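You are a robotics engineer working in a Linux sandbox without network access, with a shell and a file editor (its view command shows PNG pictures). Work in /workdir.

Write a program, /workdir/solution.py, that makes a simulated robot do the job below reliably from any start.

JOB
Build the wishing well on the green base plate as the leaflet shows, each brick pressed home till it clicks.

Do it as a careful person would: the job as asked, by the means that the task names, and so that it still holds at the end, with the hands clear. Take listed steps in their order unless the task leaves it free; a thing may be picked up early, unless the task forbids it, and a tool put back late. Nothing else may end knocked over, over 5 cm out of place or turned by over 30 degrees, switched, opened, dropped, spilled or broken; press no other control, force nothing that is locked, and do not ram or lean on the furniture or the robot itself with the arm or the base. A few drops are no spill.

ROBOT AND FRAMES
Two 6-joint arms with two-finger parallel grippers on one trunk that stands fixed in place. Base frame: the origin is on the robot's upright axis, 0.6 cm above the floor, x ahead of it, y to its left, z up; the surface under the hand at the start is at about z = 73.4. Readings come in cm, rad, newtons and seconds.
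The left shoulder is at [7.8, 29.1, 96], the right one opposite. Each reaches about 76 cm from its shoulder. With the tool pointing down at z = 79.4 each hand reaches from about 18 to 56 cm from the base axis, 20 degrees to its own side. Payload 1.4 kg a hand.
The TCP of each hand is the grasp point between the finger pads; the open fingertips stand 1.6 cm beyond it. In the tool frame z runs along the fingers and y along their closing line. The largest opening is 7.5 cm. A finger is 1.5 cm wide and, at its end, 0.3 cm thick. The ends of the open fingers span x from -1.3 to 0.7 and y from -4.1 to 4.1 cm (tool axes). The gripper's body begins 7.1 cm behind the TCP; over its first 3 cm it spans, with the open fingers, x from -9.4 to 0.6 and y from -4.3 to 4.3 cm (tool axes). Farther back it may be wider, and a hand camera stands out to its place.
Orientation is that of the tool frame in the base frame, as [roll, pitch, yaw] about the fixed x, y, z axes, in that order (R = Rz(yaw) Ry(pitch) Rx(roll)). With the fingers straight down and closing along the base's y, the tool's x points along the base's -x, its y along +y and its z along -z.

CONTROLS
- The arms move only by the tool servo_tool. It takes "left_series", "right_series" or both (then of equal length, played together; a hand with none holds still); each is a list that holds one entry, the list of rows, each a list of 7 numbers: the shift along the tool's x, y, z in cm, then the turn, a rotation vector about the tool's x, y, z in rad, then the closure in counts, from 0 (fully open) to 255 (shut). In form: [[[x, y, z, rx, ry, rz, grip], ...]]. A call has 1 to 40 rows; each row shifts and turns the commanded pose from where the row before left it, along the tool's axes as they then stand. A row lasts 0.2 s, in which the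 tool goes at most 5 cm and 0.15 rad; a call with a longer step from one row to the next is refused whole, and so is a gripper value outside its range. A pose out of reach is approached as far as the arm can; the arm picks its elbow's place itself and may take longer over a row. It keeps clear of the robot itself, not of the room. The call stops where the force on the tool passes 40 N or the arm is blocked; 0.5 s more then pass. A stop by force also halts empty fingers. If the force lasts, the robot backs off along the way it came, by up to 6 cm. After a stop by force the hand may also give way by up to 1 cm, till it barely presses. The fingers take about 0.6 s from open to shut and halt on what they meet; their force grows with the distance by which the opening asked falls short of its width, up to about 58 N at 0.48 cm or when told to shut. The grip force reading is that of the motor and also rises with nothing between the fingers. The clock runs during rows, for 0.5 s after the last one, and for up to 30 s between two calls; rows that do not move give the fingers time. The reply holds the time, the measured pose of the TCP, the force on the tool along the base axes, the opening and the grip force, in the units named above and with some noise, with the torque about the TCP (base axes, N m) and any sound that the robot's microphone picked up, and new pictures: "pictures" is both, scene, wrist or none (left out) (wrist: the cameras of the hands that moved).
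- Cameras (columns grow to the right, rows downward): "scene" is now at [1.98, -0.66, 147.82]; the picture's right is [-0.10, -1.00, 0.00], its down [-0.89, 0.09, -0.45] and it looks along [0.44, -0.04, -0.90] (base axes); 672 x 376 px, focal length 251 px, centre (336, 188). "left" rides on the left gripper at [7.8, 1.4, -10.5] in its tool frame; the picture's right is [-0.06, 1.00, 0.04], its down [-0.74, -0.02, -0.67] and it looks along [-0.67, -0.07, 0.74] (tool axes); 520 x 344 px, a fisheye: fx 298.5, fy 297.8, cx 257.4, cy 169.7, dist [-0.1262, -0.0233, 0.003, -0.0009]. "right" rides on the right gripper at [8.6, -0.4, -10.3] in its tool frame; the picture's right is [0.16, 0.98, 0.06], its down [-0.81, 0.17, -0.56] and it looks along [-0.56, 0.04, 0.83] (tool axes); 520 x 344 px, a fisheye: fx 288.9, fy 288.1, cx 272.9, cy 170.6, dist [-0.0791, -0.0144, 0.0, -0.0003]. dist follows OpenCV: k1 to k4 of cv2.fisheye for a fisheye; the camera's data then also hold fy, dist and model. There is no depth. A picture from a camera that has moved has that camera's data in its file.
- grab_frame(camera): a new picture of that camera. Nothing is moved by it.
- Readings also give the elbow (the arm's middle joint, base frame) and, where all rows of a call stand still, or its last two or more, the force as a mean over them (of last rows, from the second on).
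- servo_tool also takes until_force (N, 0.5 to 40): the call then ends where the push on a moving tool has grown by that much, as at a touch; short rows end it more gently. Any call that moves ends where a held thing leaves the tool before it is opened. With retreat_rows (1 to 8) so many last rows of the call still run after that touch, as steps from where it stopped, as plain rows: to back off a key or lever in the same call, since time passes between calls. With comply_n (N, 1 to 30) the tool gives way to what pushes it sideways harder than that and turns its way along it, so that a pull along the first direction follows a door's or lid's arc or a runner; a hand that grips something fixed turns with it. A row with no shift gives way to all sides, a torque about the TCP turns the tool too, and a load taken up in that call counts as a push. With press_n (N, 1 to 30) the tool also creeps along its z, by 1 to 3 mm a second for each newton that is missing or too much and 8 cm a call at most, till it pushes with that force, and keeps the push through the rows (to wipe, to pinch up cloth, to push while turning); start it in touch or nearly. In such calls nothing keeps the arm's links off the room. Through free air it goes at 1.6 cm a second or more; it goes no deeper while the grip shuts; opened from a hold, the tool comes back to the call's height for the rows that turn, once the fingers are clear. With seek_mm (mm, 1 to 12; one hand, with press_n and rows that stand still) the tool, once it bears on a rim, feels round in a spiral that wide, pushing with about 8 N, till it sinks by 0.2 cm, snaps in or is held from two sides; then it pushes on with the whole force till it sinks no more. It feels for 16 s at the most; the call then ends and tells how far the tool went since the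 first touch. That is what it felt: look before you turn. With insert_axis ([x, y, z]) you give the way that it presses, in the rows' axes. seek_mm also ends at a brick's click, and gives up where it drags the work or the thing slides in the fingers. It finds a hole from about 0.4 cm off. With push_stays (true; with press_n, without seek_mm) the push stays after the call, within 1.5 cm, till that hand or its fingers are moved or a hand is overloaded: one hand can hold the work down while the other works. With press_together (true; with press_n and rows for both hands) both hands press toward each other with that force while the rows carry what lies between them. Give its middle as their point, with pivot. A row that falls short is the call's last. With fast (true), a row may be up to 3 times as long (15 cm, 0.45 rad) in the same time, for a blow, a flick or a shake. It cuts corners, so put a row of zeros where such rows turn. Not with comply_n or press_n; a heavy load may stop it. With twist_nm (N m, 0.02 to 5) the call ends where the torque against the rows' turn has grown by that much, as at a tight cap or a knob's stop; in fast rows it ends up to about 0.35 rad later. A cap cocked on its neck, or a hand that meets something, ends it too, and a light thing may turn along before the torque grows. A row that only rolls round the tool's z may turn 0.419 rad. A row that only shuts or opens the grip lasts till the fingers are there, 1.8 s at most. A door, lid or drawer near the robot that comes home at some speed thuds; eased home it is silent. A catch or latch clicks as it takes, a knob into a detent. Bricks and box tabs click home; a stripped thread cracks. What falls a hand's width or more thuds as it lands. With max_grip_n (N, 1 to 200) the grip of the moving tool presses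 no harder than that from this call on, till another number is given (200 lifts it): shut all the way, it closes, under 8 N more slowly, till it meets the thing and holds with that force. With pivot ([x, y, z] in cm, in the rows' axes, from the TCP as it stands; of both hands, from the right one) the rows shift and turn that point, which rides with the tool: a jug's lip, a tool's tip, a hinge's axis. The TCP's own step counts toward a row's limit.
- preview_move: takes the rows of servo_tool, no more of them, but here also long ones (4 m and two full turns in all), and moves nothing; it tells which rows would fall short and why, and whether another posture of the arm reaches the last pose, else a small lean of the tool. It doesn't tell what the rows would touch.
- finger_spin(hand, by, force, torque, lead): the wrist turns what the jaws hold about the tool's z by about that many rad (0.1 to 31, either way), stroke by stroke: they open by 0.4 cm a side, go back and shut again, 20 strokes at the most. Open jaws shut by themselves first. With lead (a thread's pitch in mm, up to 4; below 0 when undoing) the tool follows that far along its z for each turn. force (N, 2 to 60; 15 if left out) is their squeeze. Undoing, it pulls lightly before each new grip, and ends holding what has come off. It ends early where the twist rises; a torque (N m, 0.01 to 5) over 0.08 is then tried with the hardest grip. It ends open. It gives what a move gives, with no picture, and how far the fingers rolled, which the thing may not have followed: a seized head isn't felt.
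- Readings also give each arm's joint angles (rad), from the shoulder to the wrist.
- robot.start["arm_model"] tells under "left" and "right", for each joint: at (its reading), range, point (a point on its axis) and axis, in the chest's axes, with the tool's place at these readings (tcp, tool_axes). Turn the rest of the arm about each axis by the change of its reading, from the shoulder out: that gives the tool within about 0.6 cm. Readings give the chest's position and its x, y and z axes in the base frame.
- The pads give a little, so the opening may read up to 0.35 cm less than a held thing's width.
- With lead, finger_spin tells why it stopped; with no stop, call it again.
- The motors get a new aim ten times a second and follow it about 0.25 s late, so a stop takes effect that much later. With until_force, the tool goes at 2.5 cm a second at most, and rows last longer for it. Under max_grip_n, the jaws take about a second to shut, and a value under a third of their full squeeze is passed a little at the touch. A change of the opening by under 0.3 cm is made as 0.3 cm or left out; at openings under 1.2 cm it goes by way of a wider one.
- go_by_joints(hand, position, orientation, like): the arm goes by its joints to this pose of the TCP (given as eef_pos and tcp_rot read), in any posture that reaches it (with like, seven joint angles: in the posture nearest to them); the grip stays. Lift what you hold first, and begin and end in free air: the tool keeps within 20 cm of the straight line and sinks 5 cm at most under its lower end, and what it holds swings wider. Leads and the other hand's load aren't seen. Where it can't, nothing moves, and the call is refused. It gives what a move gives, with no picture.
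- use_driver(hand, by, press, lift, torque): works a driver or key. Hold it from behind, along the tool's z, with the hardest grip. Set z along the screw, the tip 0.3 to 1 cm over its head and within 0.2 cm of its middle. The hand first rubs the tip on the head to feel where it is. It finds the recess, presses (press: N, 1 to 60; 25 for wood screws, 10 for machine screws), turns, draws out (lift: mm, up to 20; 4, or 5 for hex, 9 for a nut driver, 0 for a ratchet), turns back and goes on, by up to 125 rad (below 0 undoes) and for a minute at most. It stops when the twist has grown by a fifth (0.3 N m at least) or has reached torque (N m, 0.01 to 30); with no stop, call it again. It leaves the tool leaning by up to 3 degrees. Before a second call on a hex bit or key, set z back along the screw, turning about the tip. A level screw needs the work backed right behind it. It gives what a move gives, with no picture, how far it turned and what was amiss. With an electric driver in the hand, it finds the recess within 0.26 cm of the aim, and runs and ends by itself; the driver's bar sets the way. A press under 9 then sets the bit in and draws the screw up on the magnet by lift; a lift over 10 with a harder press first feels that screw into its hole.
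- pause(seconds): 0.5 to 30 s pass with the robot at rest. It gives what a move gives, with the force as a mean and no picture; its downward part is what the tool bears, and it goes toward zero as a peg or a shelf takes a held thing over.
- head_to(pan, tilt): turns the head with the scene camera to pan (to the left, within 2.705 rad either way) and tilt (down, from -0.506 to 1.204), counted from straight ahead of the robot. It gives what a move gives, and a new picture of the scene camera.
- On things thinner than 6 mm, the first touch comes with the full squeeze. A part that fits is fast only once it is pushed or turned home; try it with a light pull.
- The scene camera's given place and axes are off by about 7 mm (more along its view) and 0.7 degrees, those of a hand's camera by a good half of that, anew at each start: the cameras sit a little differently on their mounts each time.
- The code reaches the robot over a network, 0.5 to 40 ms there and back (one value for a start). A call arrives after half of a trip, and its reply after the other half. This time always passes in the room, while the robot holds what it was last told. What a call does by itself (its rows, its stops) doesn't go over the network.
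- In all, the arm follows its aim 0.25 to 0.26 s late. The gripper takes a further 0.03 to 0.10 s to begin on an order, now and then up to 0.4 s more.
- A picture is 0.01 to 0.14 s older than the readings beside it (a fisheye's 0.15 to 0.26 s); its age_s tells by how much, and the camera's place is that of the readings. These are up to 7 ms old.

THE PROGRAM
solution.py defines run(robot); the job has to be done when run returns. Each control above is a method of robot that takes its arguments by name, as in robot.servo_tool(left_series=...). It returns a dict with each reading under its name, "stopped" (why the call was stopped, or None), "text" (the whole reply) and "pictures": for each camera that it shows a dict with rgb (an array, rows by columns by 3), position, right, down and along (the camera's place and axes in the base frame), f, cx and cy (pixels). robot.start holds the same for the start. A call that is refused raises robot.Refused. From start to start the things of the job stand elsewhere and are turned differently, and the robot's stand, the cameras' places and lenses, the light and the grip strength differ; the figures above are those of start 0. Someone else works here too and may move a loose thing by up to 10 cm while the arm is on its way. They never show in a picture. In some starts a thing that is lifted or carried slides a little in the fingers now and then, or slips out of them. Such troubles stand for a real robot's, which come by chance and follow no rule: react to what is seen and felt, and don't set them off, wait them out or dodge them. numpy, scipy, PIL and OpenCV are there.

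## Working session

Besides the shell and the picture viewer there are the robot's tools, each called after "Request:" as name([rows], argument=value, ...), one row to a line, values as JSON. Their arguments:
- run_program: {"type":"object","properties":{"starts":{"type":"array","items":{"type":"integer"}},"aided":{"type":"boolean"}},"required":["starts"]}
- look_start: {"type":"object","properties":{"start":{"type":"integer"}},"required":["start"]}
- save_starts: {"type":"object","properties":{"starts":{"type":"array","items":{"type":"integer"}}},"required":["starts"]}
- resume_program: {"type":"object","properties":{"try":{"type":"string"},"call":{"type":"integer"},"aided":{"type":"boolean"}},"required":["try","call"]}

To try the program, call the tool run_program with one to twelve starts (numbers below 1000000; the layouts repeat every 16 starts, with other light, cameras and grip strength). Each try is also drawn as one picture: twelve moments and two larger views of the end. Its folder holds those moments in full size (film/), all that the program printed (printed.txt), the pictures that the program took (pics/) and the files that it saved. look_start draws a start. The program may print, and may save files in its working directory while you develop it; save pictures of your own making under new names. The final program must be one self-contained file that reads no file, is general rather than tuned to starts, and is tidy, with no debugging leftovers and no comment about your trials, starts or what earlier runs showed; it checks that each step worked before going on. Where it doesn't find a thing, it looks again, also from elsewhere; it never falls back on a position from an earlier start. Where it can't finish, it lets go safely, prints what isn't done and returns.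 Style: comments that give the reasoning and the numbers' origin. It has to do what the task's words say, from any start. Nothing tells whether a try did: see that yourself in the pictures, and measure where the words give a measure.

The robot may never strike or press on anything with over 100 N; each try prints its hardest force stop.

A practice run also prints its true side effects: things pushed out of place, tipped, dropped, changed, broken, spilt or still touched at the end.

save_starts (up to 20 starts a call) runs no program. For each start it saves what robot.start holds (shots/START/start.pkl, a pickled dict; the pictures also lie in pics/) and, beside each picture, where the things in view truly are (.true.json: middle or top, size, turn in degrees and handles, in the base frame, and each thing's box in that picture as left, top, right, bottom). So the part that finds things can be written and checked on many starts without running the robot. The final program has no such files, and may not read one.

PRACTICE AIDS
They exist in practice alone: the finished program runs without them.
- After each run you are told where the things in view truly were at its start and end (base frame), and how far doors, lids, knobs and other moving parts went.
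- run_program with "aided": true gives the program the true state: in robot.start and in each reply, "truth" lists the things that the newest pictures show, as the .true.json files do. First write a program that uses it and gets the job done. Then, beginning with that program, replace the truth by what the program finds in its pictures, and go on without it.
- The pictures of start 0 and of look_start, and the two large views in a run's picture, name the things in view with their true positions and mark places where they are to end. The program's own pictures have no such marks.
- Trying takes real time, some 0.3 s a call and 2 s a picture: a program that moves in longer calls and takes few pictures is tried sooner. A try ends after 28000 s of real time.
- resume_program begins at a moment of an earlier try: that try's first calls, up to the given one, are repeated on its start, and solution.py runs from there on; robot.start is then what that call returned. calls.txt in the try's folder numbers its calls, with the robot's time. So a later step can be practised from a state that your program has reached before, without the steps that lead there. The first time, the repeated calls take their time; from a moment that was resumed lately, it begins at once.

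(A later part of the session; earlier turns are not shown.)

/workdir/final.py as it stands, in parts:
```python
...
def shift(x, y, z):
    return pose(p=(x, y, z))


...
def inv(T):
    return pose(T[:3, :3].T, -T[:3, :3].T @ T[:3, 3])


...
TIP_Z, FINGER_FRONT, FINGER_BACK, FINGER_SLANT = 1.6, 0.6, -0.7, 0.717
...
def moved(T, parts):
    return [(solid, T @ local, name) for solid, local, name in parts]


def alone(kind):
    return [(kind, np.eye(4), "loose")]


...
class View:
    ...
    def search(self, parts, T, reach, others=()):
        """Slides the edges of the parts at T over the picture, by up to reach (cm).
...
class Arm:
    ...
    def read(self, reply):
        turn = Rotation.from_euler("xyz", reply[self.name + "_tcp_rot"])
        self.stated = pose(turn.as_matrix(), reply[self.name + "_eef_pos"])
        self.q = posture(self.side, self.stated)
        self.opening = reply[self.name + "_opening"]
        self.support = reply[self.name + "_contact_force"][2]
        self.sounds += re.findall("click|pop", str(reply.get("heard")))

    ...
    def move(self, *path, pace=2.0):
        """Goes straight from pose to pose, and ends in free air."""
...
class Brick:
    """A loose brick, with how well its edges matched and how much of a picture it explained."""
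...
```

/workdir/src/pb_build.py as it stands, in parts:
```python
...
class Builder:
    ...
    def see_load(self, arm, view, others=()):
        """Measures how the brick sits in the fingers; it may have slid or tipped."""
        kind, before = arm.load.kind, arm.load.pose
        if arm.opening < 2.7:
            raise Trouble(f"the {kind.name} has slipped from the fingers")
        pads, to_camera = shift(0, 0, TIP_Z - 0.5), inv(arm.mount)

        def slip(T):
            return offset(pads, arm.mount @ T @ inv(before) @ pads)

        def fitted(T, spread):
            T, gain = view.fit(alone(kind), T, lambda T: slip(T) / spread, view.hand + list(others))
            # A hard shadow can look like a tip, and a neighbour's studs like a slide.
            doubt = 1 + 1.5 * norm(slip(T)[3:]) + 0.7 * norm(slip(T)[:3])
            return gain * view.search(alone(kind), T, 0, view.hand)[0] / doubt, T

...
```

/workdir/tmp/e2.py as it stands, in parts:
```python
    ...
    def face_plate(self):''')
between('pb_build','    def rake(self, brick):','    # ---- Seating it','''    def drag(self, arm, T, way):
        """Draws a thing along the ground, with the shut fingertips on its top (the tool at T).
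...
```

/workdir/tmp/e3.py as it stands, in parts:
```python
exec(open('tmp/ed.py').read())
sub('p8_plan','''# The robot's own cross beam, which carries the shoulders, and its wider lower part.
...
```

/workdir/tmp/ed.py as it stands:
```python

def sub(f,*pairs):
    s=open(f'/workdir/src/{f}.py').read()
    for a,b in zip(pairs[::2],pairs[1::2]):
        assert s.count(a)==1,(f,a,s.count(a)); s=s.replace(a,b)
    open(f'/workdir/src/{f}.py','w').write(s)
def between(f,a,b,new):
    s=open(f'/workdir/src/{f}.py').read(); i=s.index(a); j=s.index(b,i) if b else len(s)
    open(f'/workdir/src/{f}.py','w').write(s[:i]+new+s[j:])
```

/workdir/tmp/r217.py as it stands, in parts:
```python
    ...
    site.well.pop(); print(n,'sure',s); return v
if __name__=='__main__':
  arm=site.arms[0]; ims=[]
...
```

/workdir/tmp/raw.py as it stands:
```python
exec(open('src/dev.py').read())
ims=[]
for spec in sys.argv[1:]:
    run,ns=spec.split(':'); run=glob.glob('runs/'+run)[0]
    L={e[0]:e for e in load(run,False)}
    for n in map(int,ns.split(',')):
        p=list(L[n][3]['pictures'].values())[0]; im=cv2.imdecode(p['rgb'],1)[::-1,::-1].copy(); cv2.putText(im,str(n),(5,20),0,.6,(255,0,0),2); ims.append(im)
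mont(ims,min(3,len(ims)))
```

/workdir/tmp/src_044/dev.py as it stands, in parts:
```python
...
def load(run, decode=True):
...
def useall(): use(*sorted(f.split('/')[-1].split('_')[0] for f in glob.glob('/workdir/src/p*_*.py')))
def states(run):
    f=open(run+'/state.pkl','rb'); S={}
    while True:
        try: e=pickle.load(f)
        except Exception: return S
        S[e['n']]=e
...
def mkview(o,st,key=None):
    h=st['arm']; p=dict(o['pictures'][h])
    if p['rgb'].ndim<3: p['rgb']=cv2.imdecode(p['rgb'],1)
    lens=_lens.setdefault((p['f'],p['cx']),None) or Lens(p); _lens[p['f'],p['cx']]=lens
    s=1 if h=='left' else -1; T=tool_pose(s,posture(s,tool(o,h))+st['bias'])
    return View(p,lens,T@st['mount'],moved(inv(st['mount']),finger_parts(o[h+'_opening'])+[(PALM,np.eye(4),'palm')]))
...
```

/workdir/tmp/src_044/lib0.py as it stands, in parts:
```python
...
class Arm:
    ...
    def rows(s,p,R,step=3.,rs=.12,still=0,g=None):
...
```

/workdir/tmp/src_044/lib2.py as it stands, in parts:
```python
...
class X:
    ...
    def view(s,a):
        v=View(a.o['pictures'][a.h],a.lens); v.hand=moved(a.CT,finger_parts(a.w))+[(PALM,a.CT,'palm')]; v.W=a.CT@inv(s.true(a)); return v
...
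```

```bash
cd /workdir && cat > tmp/ontop.py <<'EOF'
import glob,re
for run in sorted(sum((glob.glob('runs/0%d_*'%k) for k in (28,29,30,34,40,44)),[])):
    cur=None; rows=[]; miss=None; rest=None
    for l in open(run+'/exp.txt'):
        m=re.match(r' *(\d+) STEP (\d+) (.*?) t=',l)
        if m: cur=[m[2]+' '+m[3][:10],[]]; rows.append(cur)
        elif not cur: continue
        elif ' miss ' in l: miss=re.findall(r'-?\d+\.\d',l.split('|')[0])
        elif ' rests ' in l: rest=re.findall(r'-?\d+\.\d*',l)
        elif 'ON TOP' in l: cur[1].append('TOP(z%s rest%s)'%(miss[2],rest[2]))
        elif 'REGRASP' in l: cur[1].append('REGRASP')
        elif ' check ' in l: cur[1].append('chk'+re.findall(r'-?\d+\.\d',l.split('|')[0])[2])
        elif re.match(r' *\d+ +press ',l): cur[1].append('P'+l.split()[2]+'c'*('click' in l))
    for r in rows:
        s=' '.join(r[1])
        if 'TOP' in s: print(run[5:8]+'_'+run[14:],r[0],s)
EOF
python tmp/ontop.py | sort -k2,2n | cut -c1-170; python tmp/raw.py 044_start249:719,765,771,778,788,816
```

```text
034_195 5 white roun P23 TOP(z3.4 rest3.3) P23 chk0.3 P13 chk0.3
044_245 5 white roun P23 TOP(z3.6 rest2.7) P16c chk0.6
044_198 6 pink round P23 TOP(z3.6 rest3.) P23 chk0.6 P13c chk0.6
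044_217 6 pink round P23 TOP(z2.9 rest3.) P16c chk0.0
034_194 8 purple 2x2 P23 TOP(z3.7 rest3.6) P16c chk0.6
034_195 8 purple 2x2 P23 TOP(z3.9 rest3.6) P23 chk0.0 P25c chk0.0
034_198 8 purple slo P23 TOP(z4.2 rest3.9) P16c chk0.3
034_199 8 purple slo P23 TOP(z4.1 rest3.9) P16c chk0.9
034_202 8 purple 2x2 P23 TOP(z4.2 rest3.9) P23 TOP(z4.1 rest3.6) P23c chk0.3
034_204 8 purple slo P23 TOP(z2.9 rest3.9) P23 chk1.2 P13c chk0.9
040_198 8 purple 2x2 P23 TOP(z3.6 rest3.6) P16c chk0.0
040_229 8 purple 2x2 P23 TOP(z4.2 rest3.9) P23c chk0.6 P13c chk0.0
040_231 8 purple 2x2 P23 TOP(z4.0 rest3.3) P16c chk0.0
044_249 8 purple slo P23 TOP(z2.9 rest4.2) P23 TOP(z3.1 rest3.) P23 TOP(z12.3 rest3.)
034_197 9 purple slo P23 TOP(z3.9 rest3.9) P16c chk0.9
040_196 9 purple slo P23 TOP(z3.4 rest3.3) P23c chk0.9 P25c chk0.6
044_225 9 purple slo P23 TOP(z2.8 rest3.6) P23 chk0.0 P13c chk0.0
044_241 9 purple slo P23 TOP(z3.0 rest3.9) P23 TOP(z3.3 rest3.9) P23 TOP(z3.0 rest3.6) P23 TOP(z3.0 rest3.6) chk3.6 P25c chk0.0
044_247 9 purple slo P23 TOP(z4.1 rest3.) P23 chk1.5 P25c chk0.6
044_254 9 purple slo P23 TOP(z4.1 rest3.9) P23 chk0.0 P13c chk0.0
044_243 10 yellow rou P23 TOP(z2.8 rest2.7) P23 chk0.0 P13 chk0.0
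```

View /workdir/tmp/m.png

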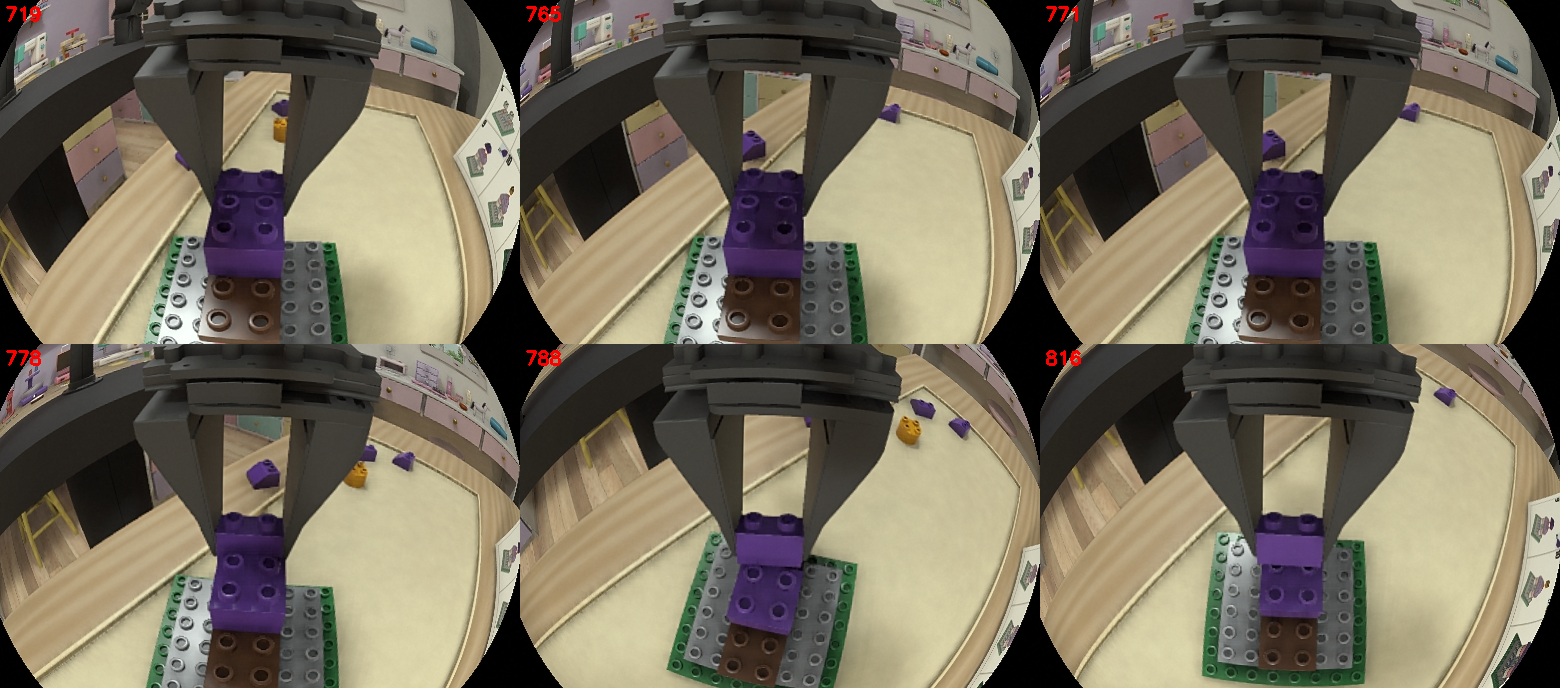

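```bash
cd /workdir && grep -E "SLID" runs/0{29,30,34,40,44}_*/exp.txt | sed 's/runs.//; s/.exp.txt//; s/_start/_/; s/  */ /g' | cut -c1-150; grep -n "def shows" -A14 src/p3_vision.py; grep -n "def search" -A48 src/p3_vision.py; grep -n "def right_row" -A22 src/p7_find.py; cat tmp/slid3.py
```

```text
029_148: 52 load [-2.9 -0.1 0.1| 0.2 -0.7 0.5] m0.76 SLID
030_153:770 miss [-0.7 0.3 5.5|-0.1 -23.4 -0.3] hand [ 5.7 -0.1 2.2| 0.3 -23.2 -0.4] m0.58 SLID
030_153:897 miss [ 0.4 0.1 3.1|-0.4 0.1 -0.8] hand [-0.0 -0.0 -0.0| 0.2 0.3 0.0] m0.47 SLID
030_164:457 miss [-11.7 0.1 1.2| 0.6 -0.8 -0.8] hand [11.6 0.0 -3.4| 0.2 -1.0 1.0] m0.37 SLID
030_164:459 miss [-0.1 -2.3 13.7|-0.3 1.3 -0.5] hand [-11.4 0.1 3.5|-0.1 1.1 -0.9] m0.50 SLID
030_164:470 miss [-13.1 0.2 1.5| 0.8 -0.8 -1.8] hand [12.3 -0.0 -4.2| 0.8 -1.0 2.0] m0.31 SLID
030_164:477 miss [-12.2 1.8 0.8|-1.2 -3.9 7.2] hand [ 1.9 -3.7 2.3|-1.1 -3.3 -9.9] m0.21 SLID
030_164:480 miss [-7.8 2.8 -2.2| 1.1 -10.0 5.2] hand [-1.0 -0.8 2.6|-0.2 -9.9 0.2] m0.12 SLID
030_164:482 miss [-19.1 3.9 -2.0| 2.2 3.6 11.2] hand [ 7.0 -3.2 1.6|-0.5 4.0 -5.0] m0.17 SLID
034_196:1030 miss [ 1.0 -0.5 0.2|-2.0 -4.9 1.8] hand [-0.4 0.2 1.9|-2.8 4.9 -0.5] m0.56 SLID
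034_202:385 miss [-0.5 -2.5 4.7| 0.9 -0.1 -1.1] hand [-0.1 -0.0 0.0|-0.1 -0.1 0.1] m0.27 SLID
034_202:931 miss [ 0.5 1.6 4.6|-0.1 -1.9 -0.1] hand [ 1.9 -0.0 -2.4| 0.5 -1.7 0.2] m0.31 SLID
040_198:444 miss [ 0.0 0.3 -0.0|-0.2 0.4 0.6] hand [-1.2 -2.0 -3.8| 0.6 -0.8 -0.8] m0.42 SLID
040_204:617 miss [ 0.6 0.1 -0.2| 0.5 0.3 0.2] hand [-3.9 2.2 -3.2|-0.8 -1.0 -0.1] m0.61 SLID
040_228:1232 miss [ 0.9 0.2 2.1|-0.2 -8.3 0.5] hand [ 1.6 0.1 2.8|-0.1 -7.7 -0.4] m0.57 SLID
040_228:1305 miss [ 1.0 0.1 1.9| 0.0 -8.0 0.1] hand [ 1.6 0.0 2.7|-0.1 -7.1 0.3] m0.58 SLID
040_228:1343 miss [ 0.6 0.0 2.4|-0.0 -8.2 -0.0] hand [ 0.1 -0.0 2.2|-0.0 -7.9 0.4] m0.52 SLID
040_228:1379 miss [ 0.8 -0.0 2.4|-0.1 -8.9 -0.3] hand [-0.5 -0.0 1.7|-0.1 -8.7 0.4] m0.50 SLID
040_228:1414 miss [ 0.8 0.2 2.4|-0.2 -8.8 0.9] hand [ 0.3 0.1 1.2|-0.3 -8.6 -0.6] m0.52 SLID
040_238:464 miss [-0.1 -0.2 0.4| 0.2 0.5 -0.3] hand [-1.3 -1.4 -2.7| 0.7 0.1 -0.1] m0.42 SLID
044_198:396 miss [-1.0 0.2 1.2|-0.6 0.2 0.8] hand [ 0.1 -0.0 -0.4| 0.3 1.3 -0.3] m0.27 SLID
044_249:771 miss [ 0.1 -2.2 12.3| 1.1 3.6 -4.9] hand [-3.2 -1.0 -9.4|-0.2 3.3 2.8] m0.40 SLID
044_249:776 miss [ 3.5 -5.1 20.7| 2.6 -7.2 -7.0] hand [-5.8 -2.4 -5.3|-1.1 -9.0 1.6] m0.20 SLID
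044_249:778 miss [ 7.4 -5.4 38.6| 3.7 -12.2 -8.8] hand [-5.8 -1.8 -9.3|-2.4 -11.8 3.9] m0.19 SLID
044_249:782 miss [ 9.4 -2.5 27.2|-0.7 -7.2 -0.0] hand [ 3.7 0.3 8.9| 0.9 -6.2 0.1] m0.19 SLID
156:    def shows(self, kind, T):
157-        """The share of a brick at T (camera's frame) that is in the picture and not hidden."""
158-        pixels = outline(self.lens, kind, T)
159-        return ndimage.map_coordinates(self.free, pixels.T[::-1], order=0).mean()
160-
161-    def sample(self, image, points):
162-        """The values of an image of this view at points in the camera's frame."""
163-        pixels = self.lens.project(points)
164-        return ndimage.map_coordinates(image, pixels.T[::-1], order=1, mode="nearest")
165-
166-    def image(self, step):
167-        if step not in self.images:
168-            image = np.float32(self.rgb) @ OPPONENT.T
169-            if step > 1:
170-                image = cv2.resize(image, None, fx=1 / step, fy=1 / step,
332:    def search(self, parts, T, reach, others=()):
333-        """Slides the edges of the parts at T over the picture, by up to reach (cm).
334-
335-        Returns the best match (1 with all edges in place) and the pose that has it."""
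336-        distance, parts = norm(T[:3, 3]), moved(T, parts)
337-        step = 1 if distance > 24 and reach < 3 and len(parts) == 1 else 2
338-        low, high = self.window(parts, step, 3)
339-        if (high - low < 8).any():
340-            return 0.0, T
341-        drawn = Drawing(self.lens, step, (*low, *high), parts + list(others))
342-        hidden, face = drawn.part >= len(parts), (drawn.label - 1) % FACES
343-        if np.count_nonzero(drawn.label[~hidden]) < 30:
344-            return 0.0, T
345-        # A stud's rim looks like the top, and its bore is all dark.
346-        label = drawn.label - 9 * (face == 9) - (face == 11)
347-        masks = np.float32(label[..., None] == np.unique(label))
348-        lines = edge_field(cv2.GaussianBlur(masks, (0, 0), 0.9))
349-        lines[cv2.dilate(np.uint8(hidden), np.ones((7, 7))) > 0] = 0
350-        length = np.linalg.norm(lines, axis=-1, keepdims=True) + 1e-9
351-        template = lines - length * lines.sum((0, 1)) / length.sum()  # blind to parallel lines
352-        template /= (template * lines / length).sum() + 1e-6
353-        r = int(reach / distance * self.lens.focal[0] / step) + 1
354-        field = cv2.copyMakeBorder(self.edges(step), r, r, r, r, cv2.BORDER_CONSTANT)
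355-        match = cv2.matchTemplate(field[low[1]:high[1] + 2 * r, low[0]:high[0] + 2 * r],
356-                                  template, cv2.TM_CCORR)
357-        row, col = np.unravel_index(match.argmax(), match.shape)
358-        middle = (low + high) / 2 * step
359-        before, after = self.lens.rays([middle, middle + np.array([col - r, row - r]) * step])
360-        return float(match[row, col]), pose(rot(np.cross(before, after))) @ T
361-
362-
363-def near_to(T, spread, R=np.eye(3)):
364-    """A prior: the pose is T, give or take spread (six numbers, in the axes in which T has R)."""
365-    return lambda other: (offset(T, other).reshape(2, 3) @ R.T).ravel() / spread
366-
367-
75:def right_row(view, kind, T, others=()):
76-    """A long brick's studs also match when they are a row off. So those poses compete with the
77-    fitted one, T (camera's frame); a wrong one scores about half as much as the right one."""
78-    if not kind.long:
79-        return T
80-    rivals = []
81-    for rows in (0, -1, 1):
82-        start = T @ shift(rows * PITCH, 0, 0)
83-        prior = near_to(start, [0.3, 0.3, 0.2, 0.02, 0.02, 0.05])
84-        other, gain = view.fit(alone(kind), start, prior, view.hand + list(others))
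85-        score = gain * view.search(alone(kind), other, 0, view.hand)[0]
86-        rivals.append((score, other) if rows else (1.15 * score, T))
87-    return best(rivals)[1]
88-
89-
90-def colour_of(view, shape, T):
91-    """Brightness against the surroundings, hue (degrees) and chroma of a shape at T.
92-
93-    Glare only ever whitens, so the darker and the more colourful pixels are the ones to go by."""
94-    parts = moved(T, alone(shape))
95-    low, high = view.window(parts, 1, 12)
96-    region = np.s_[low[1]:high[1], low[0]:high[0]]
97-    body = np.uint8(Drawing(view.lens, 1, (*low, *high), parts).label > 0)
# all recorded close views, as they were: does a rival ever win?
exec(open('src/dev.py').read())
exec(open(sys.argv[1]).read())
import collections
K={k.name:k for k in list(globals().values()) if isinstance(k,Kind)}
res=collections.Counter(); t0=time.time()
for run in sorted(glob.glob('runs/034_*')+glob.glob('runs/030_*'))[int(sys.argv[2])::2]:
    L={e[0]:e for e in load(run,False)}; S=states(run); ns=sorted(S)
    for l in open(run+'/exp.txt'):
        if not (' check ' in l or ' miss ' in l): continue
        n=int(l.split()[0]); st=S[n]
        if n==ns[-1]: continue
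        v=mkview(L[n][3],st); true=S[ns[ns.index(n)+1]]['plate']
        site=Site.__new__(Site); site.well=[(K[k],T,i) for i,(k,T) in enumerate(st['well'])]; site.plate=st['plate']
        if st['load']: held=moved(inv(st['mount'])@st['load'][1],alone(K[st['load'][0]]))
        else:
            nx=next((S[m]['well'][-1] for m in ns if len(S[m]['well'])>len(st['well'])),None)
            if nx is None: continue
            held=moved(inv(v.camera)@site.plate@nx[1],alone(K[nx[0]]))
        P,s=site.see_well(v,held); ok=norm((P-true)[:2,3])<.1
        res[ok,bool(s<.92)]+=1
        if not ok: print(run,n,'%.2f'%s,fmt(offset(true,P)),flush=True)
    print(run,dict(res),'%.0f s'%(time.time()-t0),flush=True)
```

```bash
cd /workdir && grep -n "def mkview" -A12 src/dev.py; grep -n "def narrowed" -B22 -A12 src/p3_vision.py; grep -n "def edges" -A16 src/p3_vision.py; grep -n "def compare" -A40 src/p3_vision.py
```

```text
72:def mkview(o,st,key=None):
73-    h=st['arm']; p=dict(o['pictures'][h])
74-    if p['rgb'].ndim<3: p['rgb']=cv2.imdecode(p['rgb'],1)
75-    lens=_lens.setdefault((p['f'],p['cx']),None) or Lens(p); _lens[p['f'],p['cx']]=lens
76-    s=1 if h=='left' else -1; T=tool_pose(s,posture(s,tool(o,h))+st['bias'])
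77-    return View(p,lens,T@st['mount'],moved(inv(st['mount']),finger_parts(o[h+'_opening'])+[(PALM,np.eye(4),'palm')]))
78-def mktray(st):
79-    t=Tray.__new__(Tray); t.frame,t.half=st['tray']; return t
80-
81-def snap(run,n=0):
82-    import io
83-    K={k.name:k for k in globals().values() if isinstance(k,Kind)}
84-    class U(pickle.Unpickler):
111-    mask = np.uint8(mask)
112-    distance = (cv2.distanceTransform(1 - mask, cv2.DIST_L2, 5)
113-                - cv2.distanceTransform(mask, cv2.DIST_L2, 5))
114-    return cv2.GaussianBlur(np.clip(distance, -200, 200), (0, 0), 1)
115-
116-
117-def camera_pose(picture):
118-    axes = np.array([picture[k] for k in ("right", "down", "along")], float).T
119-    return pose(Rotation.from_matrix(axes).as_matrix(), picture["position"])
120-
121-
122-class View:
123-    """One picture, with the means to find and to fit shapes in it.
124-
125-    hand holds the parts of the gripper that stand in the picture, in the camera's frame.
126-    A search heeds only the edges that lie where focus is 1."""
127-
128-    def __init__(self, picture, lens, camera, hand=(), focus=1):
129-        self.lens, self.rgb = lens, np.asarray(picture["rgb"])
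130-        self.camera, self.hand, self.focus = camera, list(hand), focus
131-        self.images, self.fields = {}, {}
132-
133:    def narrowed(self, parts=(), focus=1):
134-        """This view, with these parts (in the camera's frame) left out as the hand is."""
135-        return View({"rgb": self.rgb}, self.lens, self.camera, self.hand + list(parts), focus)
136-
137-    def cover(self, parts):
138-        """1 for the pixels that these parts (in the camera's frame) take up."""
139-        drawn = Drawing(self.lens, 2, (0, 0, *np.array(self.lens.size) // 2), parts)
140-        return cv2.resize(np.uint8(drawn.part >= 0), self.lens.size)
141-
142-    @cached_property
143-    def free(self):
144-        """1 for the pixels that show the room, 0 for the hand and a fisheye's black corners."""
145-        black = cv2.morphologyEx(np.uint8(self.rgb.max(2) < 8), cv2.MORPH_OPEN, np.ones((7, 7)))
322:    def edges(self, step):
323-        """The picture's edges; all from about 5 grey levels a pixel on count alike."""
324-        if step not in self.fields:
325-            field = edge_field(self.image(step) if step > 1 else
326-                               cv2.GaussianBlur(self.image(1), (0, 0), 0.8))
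327-            free = cv2.resize(self.free * self.focus, field.shape[1::-1],
328-                              interpolation=cv2.INTER_AREA)
329-            self.fields[step] = field * (free / (np.linalg.norm(field, axis=-1) + 20))[..., None]
330-        return self.fields[step]
331-
332-    def search(self, parts, T, reach, others=()):
333-        """Slides the edges of the parts at T over the picture, by up to reach (cm).
334-
335-        Returns the best match (1 with all edges in place) and the pose that has it."""
336-        distance, parts = norm(T[:3, 3]), moved(T, parts)
337-        step = 1 if distance > 24 and reach < 3 and len(parts) == 1 else 2
338-        low, high = self.window(parts, step, 3)
181:    def compare(self, parts, T, others, step):
182-        """How well the parts at pose T explain the picture, and the way to a better pose.
183-
184-        Gloss and shadows leave no colour to rely on, so in each small patch every face gets
185-        the colour (with a gradient) that fits best. What is left over tells how the edges
186-        should move. Returns the gain over a blank patch, summed, and the normal equations
187-        for a step of T in its own axes."""
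188-        low, high = self.window(moved(T, parts), step, 3)
189-        cells = (np.array(self.lens.size) // step - 2 * RIM) // PATCH
190-        low = np.clip((low - RIM) // PATCH, 0, cells) * PATCH
191-        high = np.clip(-(-(high - RIM) // PATCH), 0, cells) * PATCH + 2 * RIM
192-        if (high - low <= 2 * RIM).any():
193-            return 0.0, np.zeros((6, 6)), np.zeros(6)
194-        drawn = Drawing(self.lens, step, (*low, *high), moved(T, parts) + others)
195-        region = np.s_[low[1]:high[1], low[0]:high[0]]
196-        ours = (drawn.part >= 0) & (drawn.part < len(parts))
197-        side = PATCH + 2 * RIM
198-
199-        def tiles(array):
200-            windows = np.lib.stride_tricks.sliding_window_view(array, (side, side), (0, 1))
201-            return windows[::PATCH, ::PATCH]
202-
203-        core = np.s_[..., RIM:-RIM, RIM:-RIM]
204-        used = tiles(ours)[core].sum((2, 3)) > 8
205-        count = int(used.sum())
206-        if count == 0:
207-            return 0.0, np.zeros((6, 6)), np.zeros(6)
208-
209-        # Each face in a patch gives three terms: a colour and its change in two directions.
210-        label = tiles(drawn.label)[used]
211-        patch = np.arange(count)[:, None, None]
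212-        total = int(label.max()) + 1
213-        area = np.bincount((patch * total + label).ravel(), minlength=count * total)
214-        area = area.reshape(count, total)
215-        rank = np.minimum(np.argsort(np.argsort(-area, 1), 1), 9)[patch, label]
216-        ramp = np.float32(np.mgrid[:side, :side] / side - 0.5)
217-        shade = tiles(drawn.shade)[used]
218-        shade = np.where(np.isnan(shade), ramp, shade)
219-        faces = int(rank.max()) + 1
220-        sharp = np.zeros((count, 3, faces, side, side), np.float32)
221-        rows, cols = np.ogrid[:side, :side]
```

```bash
cd /workdir && cat > tmp/fs.py <<'EOF'
exec(open('src/dev.py').read()); useall()
K={k.name:k for k in list(globals().values()) if isinstance(k,Kind)}
class A: pass
def trial(run,n,L,S,move=None):
    ns=sorted(S); st=S[n]; v=mkview(L[n][3],st); plate=S[ns[ns.index(n)+1]]['plate']
    a=A(); a.opening=3.1; a.mount=st['mount']; P=st['load'][1]
    if move is not None: P=move@S[ns[ns.index(n)+1]]['load'][1]
    a.load=Brick(K[st['load'][0]],P)
    B=Builder.__new__(Builder)
    B.see_load(a,v,moved(inv(v.camera)@plate,[(K[k],T,i) for i,(k,T) in enumerate(st['well'])]))
    return B,a
if __name__=='__main__' and len(sys.argv)==1:
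  for run,ns in (('030_start153',[770]),('030_start164',[457,459,470]),('034_start196',[1030]),('034_start202',[931]),('040_start228',[1232]),('044_start249',[757,765,771,784,790,816]),('040_start225',[802,815,825,840])):
    L={e[0]:e for e in load('runs/'+run,False)}; S=states('runs/'+run)
    for n in ns:
        B,a=trial(run,n,L,S); print(run,n,B.note,B.dbg[1:])
EOF
export OMP_NUM_THREADS=1 OPENBLAS_NUM_THREADS=1; python tmp/fs.py | sed 's/  */ /g'
```

```text
030_start153 770 [ 5.7 -0.1 2.2| 0.3 -23.2 -0.4] m0.58 SLID [(4.43, '[ 5.7 -0.1 2.2| 0.3 -23.2 -0.4]'), (4.27, '[ 5.8 -0.1 2.2| 0.2 -23.3 -0.5]')]
030_start164 457 [-0.2 0.1 0.2|-0.6 0.4 -0.3] m0.21 [(0.89, '[11.6 0.0 -3.4| 0.2 -1.0 1.0]'), (0.41, '[ 6.1 0.9 4.6|-0.5 -0.7 0.9]')]
030_start164 459 [-11.4 0.1 3.5|-0.1 1.1 -0.9] m0.50 SLID [(0.89, '[ 3.6 -1.5 0.4| 2.2 -16.6 6.3]'), (2.22, '[-11.4 0.1 3.5|-0.1 1.1 -0.9]')]
030_start164 470 [ 0.0 0.0 0.1|-0.1 -0.0 -0.2] m0.27 [(0.71, '[12.3 -0.0 -4.2| 0.8 -1.0 2.0]'), (0.62, '[12.0 0.1 -3.8| 0.9 -1.2 2.2]')]
034_start196 1030 [-0.4 0.2 1.9|-2.8 4.9 -0.5] m0.56 SLID [(1.23, '[-0.4 0.2 1.9|-2.8 4.9 -0.5]'), (0.94, '[ 3.4 -0.2 3.1| 0.0 -5.6 -0.0]')]
034_start202 931 [ 1.9 -0.0 -2.4| 0.5 -1.7 0.2] m0.31 SLID [(1.18, '[ 1.9 -0.0 -2.4| 0.5 -1.7 0.2]'), (0.34, '[-2.6 0.4 2.1| 0.6 18.2 -0.6]')]
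040_start228 1232 [ 1.6 0.1 2.8|-0.1 -7.7 -0.4] m0.57 SLID [(4.19, '[ 1.6 0.1 2.8|-0.1 -7.7 -0.4]'), (4.17, '[ 1.6 0.1 2.8| 0.0 -7.7 -0.3]')]
044_start249 757 [-0.2 0.0 0.2|-0.2 -0.3 -0.3] m0.20 [(0.97, '[-0.2 0.0 0.2| 0.1 -0.6 -0.0]'), (0.76, '[-4.4 -0.6 -6.4|-0.4 7.1 1.8]')]
044_start249 765 [-0.0 0.0 -0.0|-0.1 -0.1 -0.2] m0.20 [(0.84, '[-5.1 -0.5 -6.8|-0.3 4.0 2.0]'), (0.97, '[-3.6 -0.9 -8.4|-0.3 4.4 2.4]')]
044_start249 771 [-3.2 -1.0 -9.4|-0.2 3.3 2.8] m0.40 SLID [(1.34, '[-3.2 -1.0 -9.4|-0.2 3.3 2.8]'), (1.27, '[-3.3 -1.1 -9.2|-0.2 3.3 2.8]')]
044_start249 784 [-1.7 0.7 0.8| 1.1 -1.0 -0.6] m0.15 [(0.3, '[-5.1 0.3 -6.5| 0.3 -10.9 3.5]'), (0.65, '[-3.9 1.2 2.1| 2.5 -2.6 -9.2]')]
044_start249 790 [-0.6 -0.1 0.3| 0.6 -0.8 -3.2] m0.20 [(0.95, '[-1.2 0.1 1.0| 0.3 -1.0 -3.3]'), (0.35, '[-5.8 0.7 -8.1|-0.9 4.1 -2.5]')]
044_start249 816 [ 0.2 0.3 -0.2|-0.6 -0.1 -0.9] m0.23 [(0.67, '[-3.6 3.8 4.9| 1.7 2.7 1.1]'), (0.73, '[-2.9 2.1 3.9| 0.8 2.2 1.0]')]
040_start225 802 [ 0.0 0.1 -0.0|-0.3 -0.3 0.6] m0.27 [(0.94, '[-0.5 0.0 -0.1|-0.3 -2.7 1.0]'), (0.94, '[-0.5 0.0 -0.1|-0.3 -2.7 1.0]')]
040_start225 815 [-0.1 0.1 0.4|-0.1 -0.0 -0.2] m0.28 [(0.96, '[-0.4 0.2 0.3|-0.3 -1.0 -0.4]'), (0.94, '[-0.4 0.2 0.4|-0.4 -1.0 -0.4]')]
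040_start225 825 [ 0.2 -0.0 0.2| 0.2 1.0 0.1] m0.27 []
040_start225 840 [ 0.1 0.1 0.1|-0.0 0.5 -0.3] m0.25 []
```

```bash
cd /workdir && python - <<'EOF'
exec(open('tmp/ed.py').read())
sub('pb_build','''        pads, to_camera = shift(0, 0, TIP_Z - 0.5), inv(arm.mount)
''','''        pads, to_camera, hiding = shift(0, 0, TIP_Z - 0.5), inv(arm.mount), view.hand + list(others)
''','''slip(T) / spread, view.hand + list(others))''','''slip(T) / spread, hiding)''',
'''return gain * view.search(alone(kind), T, 0, view.hand)[0] / doubt, T''','''return gain * view.search(alone(kind), T, 0, hiding)[0] / doubt, T''')
EOF
export OMP_NUM_THREADS=1 OPENBLAS_NUM_THREADS=1; python tmp/fs.py | sed 's/  */ /g' | cut -c1-200
```

```text
030_start153 770 [ 5.7 -0.1 2.2| 0.3 -23.2 -0.4] m0.58 SLID [(53.1, '[ 5.7 -0.1 2.2| 0.3 -23.2 -0.4]'), (50.12, '[ 5.8 -0.1 2.2| 0.2 -23.3 -0.5]')]
030_start164 457 [-0.2 0.1 0.2|-0.6 0.4 -0.3] m0.21 [(0.71, '[11.6 0.0 -3.4| 0.2 -1.0 1.0]'), (0.39, '[ 6.1 0.9 4.6|-0.5 -0.7 0.9]')]
030_start164 459 [-11.4 0.1 3.5|-0.1 1.1 -0.9] m0.50 SLID [(0.55, '[ 3.6 -1.5 0.4| 2.2 -16.6 6.3]'), (3.2, '[-11.4 0.1 3.5|-0.1 1.1 -0.9]')]
030_start164 470 [ 0.0 0.0 0.1|-0.1 -0.0 -0.2] m0.27 [(0.58, '[12.3 -0.0 -4.2| 0.8 -1.0 2.0]'), (0.52, '[12.0 0.1 -3.8| 0.9 -1.2 2.2]')]
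034_start196 1030 [-1.3 0.2 2.5|-2.2 2.8 0.0] m0.51 [(0.98, '[-0.4 0.2 1.9|-2.8 4.9 -0.5]'), (0.79, '[ 3.4 -0.2 3.1| 0.0 -5.6 -0.0]')]
034_start202 931 [ 0.5 0.1 -0.5| 0.1 -0.9 -0.1] m0.25 [(1.08, '[ 1.9 -0.0 -2.4| 0.5 -1.7 0.2]'), (0.17, '[-2.6 0.4 2.1| 0.6 18.2 -0.6]')]
040_start228 1232 [ 1.6 0.1 2.8|-0.1 -7.7 -0.4] m0.57 SLID [(10.09, '[ 1.6 0.1 2.8|-0.1 -7.7 -0.4]'), (10.04, '[ 1.6 0.1 2.8| 0.0 -7.7 -0.3]')]
044_start249 757 [-0.2 0.0 0.2|-0.2 -0.3 -0.3] m0.20 [(0.99, '[-0.2 0.0 0.2| 0.1 -0.6 -0.0]'), (0.62, '[-4.4 -0.6 -6.4|-0.4 7.1 1.8]')]
044_start249 765 [-0.0 0.0 -0.0|-0.1 -0.1 -0.2] m0.20 [(0.72, '[-5.1 -0.5 -6.8|-0.3 4.0 2.0]'), (0.85, '[-3.6 -0.9 -8.4|-0.3 4.4 2.4]')]
044_start249 771 [-0.1 0.1 0.2| 0.1 0.1 -0.0] m0.18 [(0.87, '[-3.2 -1.0 -9.4|-0.2 3.3 2.8]'), (0.83, '[-3.3 -1.1 -9.2|-0.2 3.3 2.8]')]
044_start249 784 [-1.7 0.7 0.8| 1.1 -1.0 -0.6] m0.15 [(0.46, '[-5.1 0.3 -6.5| 0.3 -10.9 3.5]'), (0.69, '[-3.9 1.2 2.1| 2.5 -2.6 -9.2]')]
044_start249 790 [-0.6 -0.1 0.3| 0.6 -0.8 -3.2] m0.20 [(0.95, '[-1.2 0.1 1.0| 0.3 -1.0 -3.3]'), (0.51, '[-5.8 0.7 -8.1|-0.9 4.1 -2.5]')]
044_start249 816 [ 0.2 0.3 -0.2|-0.6 -0.1 -0.9] m0.23 [(0.71, '[-3.6 3.8 4.9| 1.7 2.7 1.1]'), (0.76, '[-2.9 2.1 3.9| 0.8 2.2 1.0]')]
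040_start225 802 [ 0.0 0.1 -0.0|-0.3 -0.3 0.6] m0.27 [(0.95, '[-0.5 0.0 -0.1|-0.3 -2.7 1.0]'), (0.96, '[-0.5 0.0 -0.1|-0.3 -2.7 1.0]')]
040_start225 815 [-0.1 0.1 0.4|-0.1 -0.0 -0.2] m0.28 [(0.95, '[-0.4 0.2 0.3|-0.3 -1.0 -0.4]'), (0.93, '[-0.4 0.2 0.4|-0.4 -1.0 -0.4]')]
040_start225 825 [ 0.2 -0.0 0.2| 0.2 1.0 0.1] m0.27 []
040_start225 840 [ 0.1 0.1 0.1|-0.0 0.5 -0.3] m0.25 []
```

```bash
cd /workdir && cat > tmp/fs2.py <<'EOF'
import sys
part=int(sys.argv[1]); sys.argv=sys.argv[:2]
exec(open('tmp/fs.py').read())
import re
tot=0
for run in sorted(glob.glob('runs/044_*')+glob.glob('runs/034_*'))[part::2]:
    L={e[0]:e for e in load(run,False)}; S=states(run); ns=sorted(S)
    for l in open(run+'/exp.txt'):
        if ' miss ' not in l: continue
        n=int(l.split()[0])
        if n==ns[-1]: continue
        B,a=trial(run,n,L,S); tot+=1
        val=lambda s:np.array(list(map(float,re.findall(r'-?\d+\.\d',s))))
        far=[(r,s) for r,s in B.dbg[1:] if np.abs(val(s)-val(B.dbg[0][1])).max()>2 and (r>0.95 or r<0)]
        if far: print(run[5:],n,a.load.kind.name,B.note,max(far),flush=True)
    print('done',run,tot,flush=True)
EOF
export OMP_NUM_THREADS=1 OPENBLAS_NUM_THREADS=1; (python tmp/fs2.py 0 > tmp/fs0.txt 2>&1 &) ; (python tmp/fs2.py 1 > tmp/fs1.txt 2>&1 &); sleep 500; cat tmp/fs0.txt tmp/fs1.txt | sed 's/  */ /g' | cut -c1-170
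```

```text
done runs/034_start192 87
done runs/034_start194 164
034_start196 82 blue tile [-0.1 0.1 0.3|-0.2 0.2 -0.0] m0.63 (-0.1, '[ 0.2 -0.0 2.9|-0.8 19.4 0.2]')
034_start196 93 blue tile [-3.2 -0.0 4.4|-0.6 26.3 0.1] m0.67 SLID (1.38, '[-3.2 -0.0 4.4|-0.6 26.3 0.1]')
034_start196 1030 purple slope [-1.3 0.2 2.5|-2.2 2.8 0.0] m0.51 (0.98, '[-0.4 0.2 1.9|-2.8 4.9 -0.5]')
done runs/034_start196 254
done runs/034_start198 328
034_start202 412 grey 2x2 brick [10.2 0.1 -0.7|-0.3 15.6 -0.2] m0.39 SLID (2.03, '[10.2 0.1 -0.7|-0.3 15.6 -0.2]')
done runs/034_start202 415
done runs/034_start204 490
done runs/044_start198 579
done runs/044_start225 659
done runs/044_start233 736
done runs/044_start243 812
044_start245 52 blue tile [ 0.7 -0.1 -0.9| 0.4 -0.2 -0.1] m0.73 (0.98, '[-3.0 -0.0 -1.1| 0.1 10.1 -0.6]')
done runs/044_start245 897
044_start249 61 blue tile [-3.8 -0.0 0.5|-0.1 10.2 -0.2] m0.74 SLID (2.61, '[-3.8 -0.0 0.5|-0.1 10.2 -0.2]')
044_start249 776 purple slope [-5.8 -2.4 -5.3|-1.1 -9.0 1.6] m0.20 SLID (2.05, '[-5.8 -2.4 -5.3|-1.1 -9.0 1.6]')
044_start249 778 purple slope [-5.8 -1.8 -9.3|-2.4 -11.8 3.9] m0.19 SLID (-12.05, '[-1.6 -1.7 -8.4|-1.7 -1.5 7.1]')
044_start249 782 purple slope [-0.9 1.3 -0.5| 0.9 -0.4 -6.4] m0.10 (1.06, '[ 3.7 0.3 8.9| 0.9 -6.2 0.1]')
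044_start249 788 purple slope [-2.5 0.4 2.1| 1.1 -0.7 -6.1] m0.20 (1.06, '[-3.8 0.3 5.4| 0.2 1.0 1.7]')
done runs/044_start249 1006
done runs/034_start193 82
034_start195 54 blue tile [-3.8 -0.0 0.8|-0.2 9.7 -0.6] m0.46 SLID (3.36, '[-3.8 -0.0 0.8|-0.2 9.7 -0.6]')
034_start195 64 blue tile [ 0.0 -0.1 -0.0|-0.0 0.1 0.0] m0.52 (-0.3, '[-4.0 -0.2 1.2|-0.1 9.7 0.1]')
done runs/034_start195 164
done runs/034_start197 236
034_start199 63 blue tile [-3.2 0.2 -0.5|-0.4 11.1 -0.7] m0.78 SLID (-5.56, '[-3.2 0.2 -0.5|-0.4 11.1 -0.7]')
034_start199 68 blue tile [-2.9 0.2 -1.0|-0.3 12.0 -0.7] m0.78 SLID (21.05, '[-2.9 0.2 -1.0|-0.3 12.0 -0.7]')
034_start199 72 blue tile [ 0.0 -0.0 -0.0|-0.2 0.0 0.1] m0.64 SLID (2.25, '[-2.6 0.2 -1.2|-0.5 11.6 -0.8]')
done runs/034_start199 320
done runs/034_start203 394
done runs/034_start207 467
done runs/044_start217 547
done runs/044_start228 624
done runs/044_start241 708
done runs/044_start244 780
044_start247 58 blue tile [ 0.2 0.0 -0.3|-0.3 0.3 -0.4] m0.70 (1.12, '[-0.3 0.1 -1.2| 0.4 4.6 -0.2]')
044_start247 68 blue tile [-2.9 0.1 -0.2| 0.3 10.3 -0.1] m0.61 SLID (-4.29, '[-2.9 0.1 -0.2| 0.3 10.3 -0.1]')
done runs/044_start247 859
done runs/044_start254 938
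```

```bash
cd /workdir && python - <<'EOF'
exec(open('tmp/ed.py').read())
sub('pb_build','''            return gain * view.search(alone(kind), T, 0, hiding)[0] / doubt, T''',
'''            match = max(view.search(alone(kind), T, 0, parts)[0] for parts in (view.hand, hiding))
            return gain * match / doubt, T''')
EOF
export OMP_NUM_THREADS=1 OPENBLAS_NUM_THREADS=1; python tmp/fs.py | sed 's/  */ /g' | cut -c1-170 | head -10; (python tmp/fs2.py 0 > tmp/fs0.txt 2>&1 &) ; (python tmp/fs2.py 1 > tmp/fs1.txt 2>&1 &); sleep 480; pgrep -f fs2.py; cat tmp/fs0.txt tmp/fs1.txt | sed 's/  */ /g' | cut -c1-170 | grep -v "^done"; tail -qn1 tmp/fs0.txt tmp/fs1.txt
```

```text
030_start153 770 [ 5.7 -0.1 2.2| 0.3 -23.2 -0.4] m0.58 SLID [(4.49, '[ 5.7 -0.1 2.2| 0.3 -23.2 -0.4]'), (4.27, '[ 5.8 -0.1 2.2| 0.2 -23.3 -0.5]')]
030_start164 457 [-0.2 0.1 0.2|-0.6 0.4 -0.3] m0.21 [(0.71, '[11.6 0.0 -3.4| 0.2 -1.0 1.0]'), (0.39, '[ 6.1 0.9 4.6|-0.5 -0.7 0.9]')]
030_start164 459 [-11.4 0.1 3.5|-0.1 1.1 -0.9] m0.50 SLID [(0.89, '[ 3.6 -1.5 0.4| 2.2 -16.6 6.3]'), (2.22, '[-11.4 0.1 3.5|-0.1 1.1 -0.9]')]
030_start164 470 [ 0.0 0.0 0.1|-0.1 -0.0 -0.2] m0.27 [(0.58, '[12.3 -0.0 -4.2| 0.8 -1.0 2.0]'), (0.52, '[12.0 0.1 -3.8| 0.9 -1.2 2.2]')]
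034_start196 1030 [-0.4 0.2 1.9|-2.8 4.9 -0.5] m0.56 SLID [(1.23, '[-0.4 0.2 1.9|-2.8 4.9 -0.5]'), (0.94, '[ 3.4 -0.2 3.1| 0.0 -5.6 -0.0]')]
034_start202 931 [ 0.5 0.1 -0.5| 0.1 -0.9 -0.1] m0.25 [(1.08, '[ 1.9 -0.0 -2.4| 0.5 -1.7 0.2]'), (0.24, '[-2.6 0.4 2.1| 0.6 18.2 -0.6]')]
040_start228 1232 [ 1.6 0.1 2.8|-0.1 -7.7 -0.4] m0.57 SLID [(4.19, '[ 1.6 0.1 2.8|-0.1 -7.7 -0.4]'), (4.17, '[ 1.6 0.1 2.8| 0.0 -7.7 -0.3]')]
044_start249 757 [-0.2 0.0 0.2|-0.2 -0.3 -0.3] m0.20 [(0.99, '[-0.2 0.0 0.2| 0.1 -0.6 -0.0]'), (0.62, '[-4.4 -0.6 -6.4|-0.4 7.1 1.8]')]
044_start249 765 [-0.0 0.0 -0.0|-0.1 -0.1 -0.2] m0.20 [(0.72, '[-5.1 -0.5 -6.8|-0.3 4.0 2.0]'), (0.85, '[-3.6 -0.9 -8.4|-0.3 4.4 2.4]')]
044_start249 771 [-0.1 0.1 0.2| 0.1 0.1 -0.0] m0.18 [(0.87, '[-3.2 -1.0 -9.4|-0.2 3.3 2.8]'), (0.83, '[-3.3 -1.1 -9.2|-0.2 3.3 2.8]')]
034_start196 1030 purple slope [-0.4 0.2 1.9|-2.8 4.9 -0.5] m0.56 SLID (1.23, '[-0.4 0.2 1.9|-2.8 4.9 -0.5]')
034_start202 412 grey 2x2 brick [-0.4 -0.2 0.1| 0.5 0.0 1.1] m0.26 (1.12, '[10.2 0.1 -0.7|-0.3 15.6 -0.2]')
044_start249 776 purple slope [-5.8 -2.4 -5.3|-1.1 -9.0 1.6] m0.20 SLID (2.19, '[-5.8 -2.4 -5.3|-1.1 -9.0 1.6]')
044_start249 778 purple slope [-5.8 -1.8 -9.3|-2.4 -11.8 3.9] m0.19 SLID (10.39, '[-5.8 -1.8 -9.3|-2.4 -11.8 3.9]')
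044_start249 782 purple slope [ 3.7 0.3 8.9| 0.9 -6.2 0.1] m0.19 SLID (1.16, '[ 3.7 0.3 8.9| 0.9 -6.2 0.1]')
done runs/044_start249 1006
done runs/044_start254 938
```

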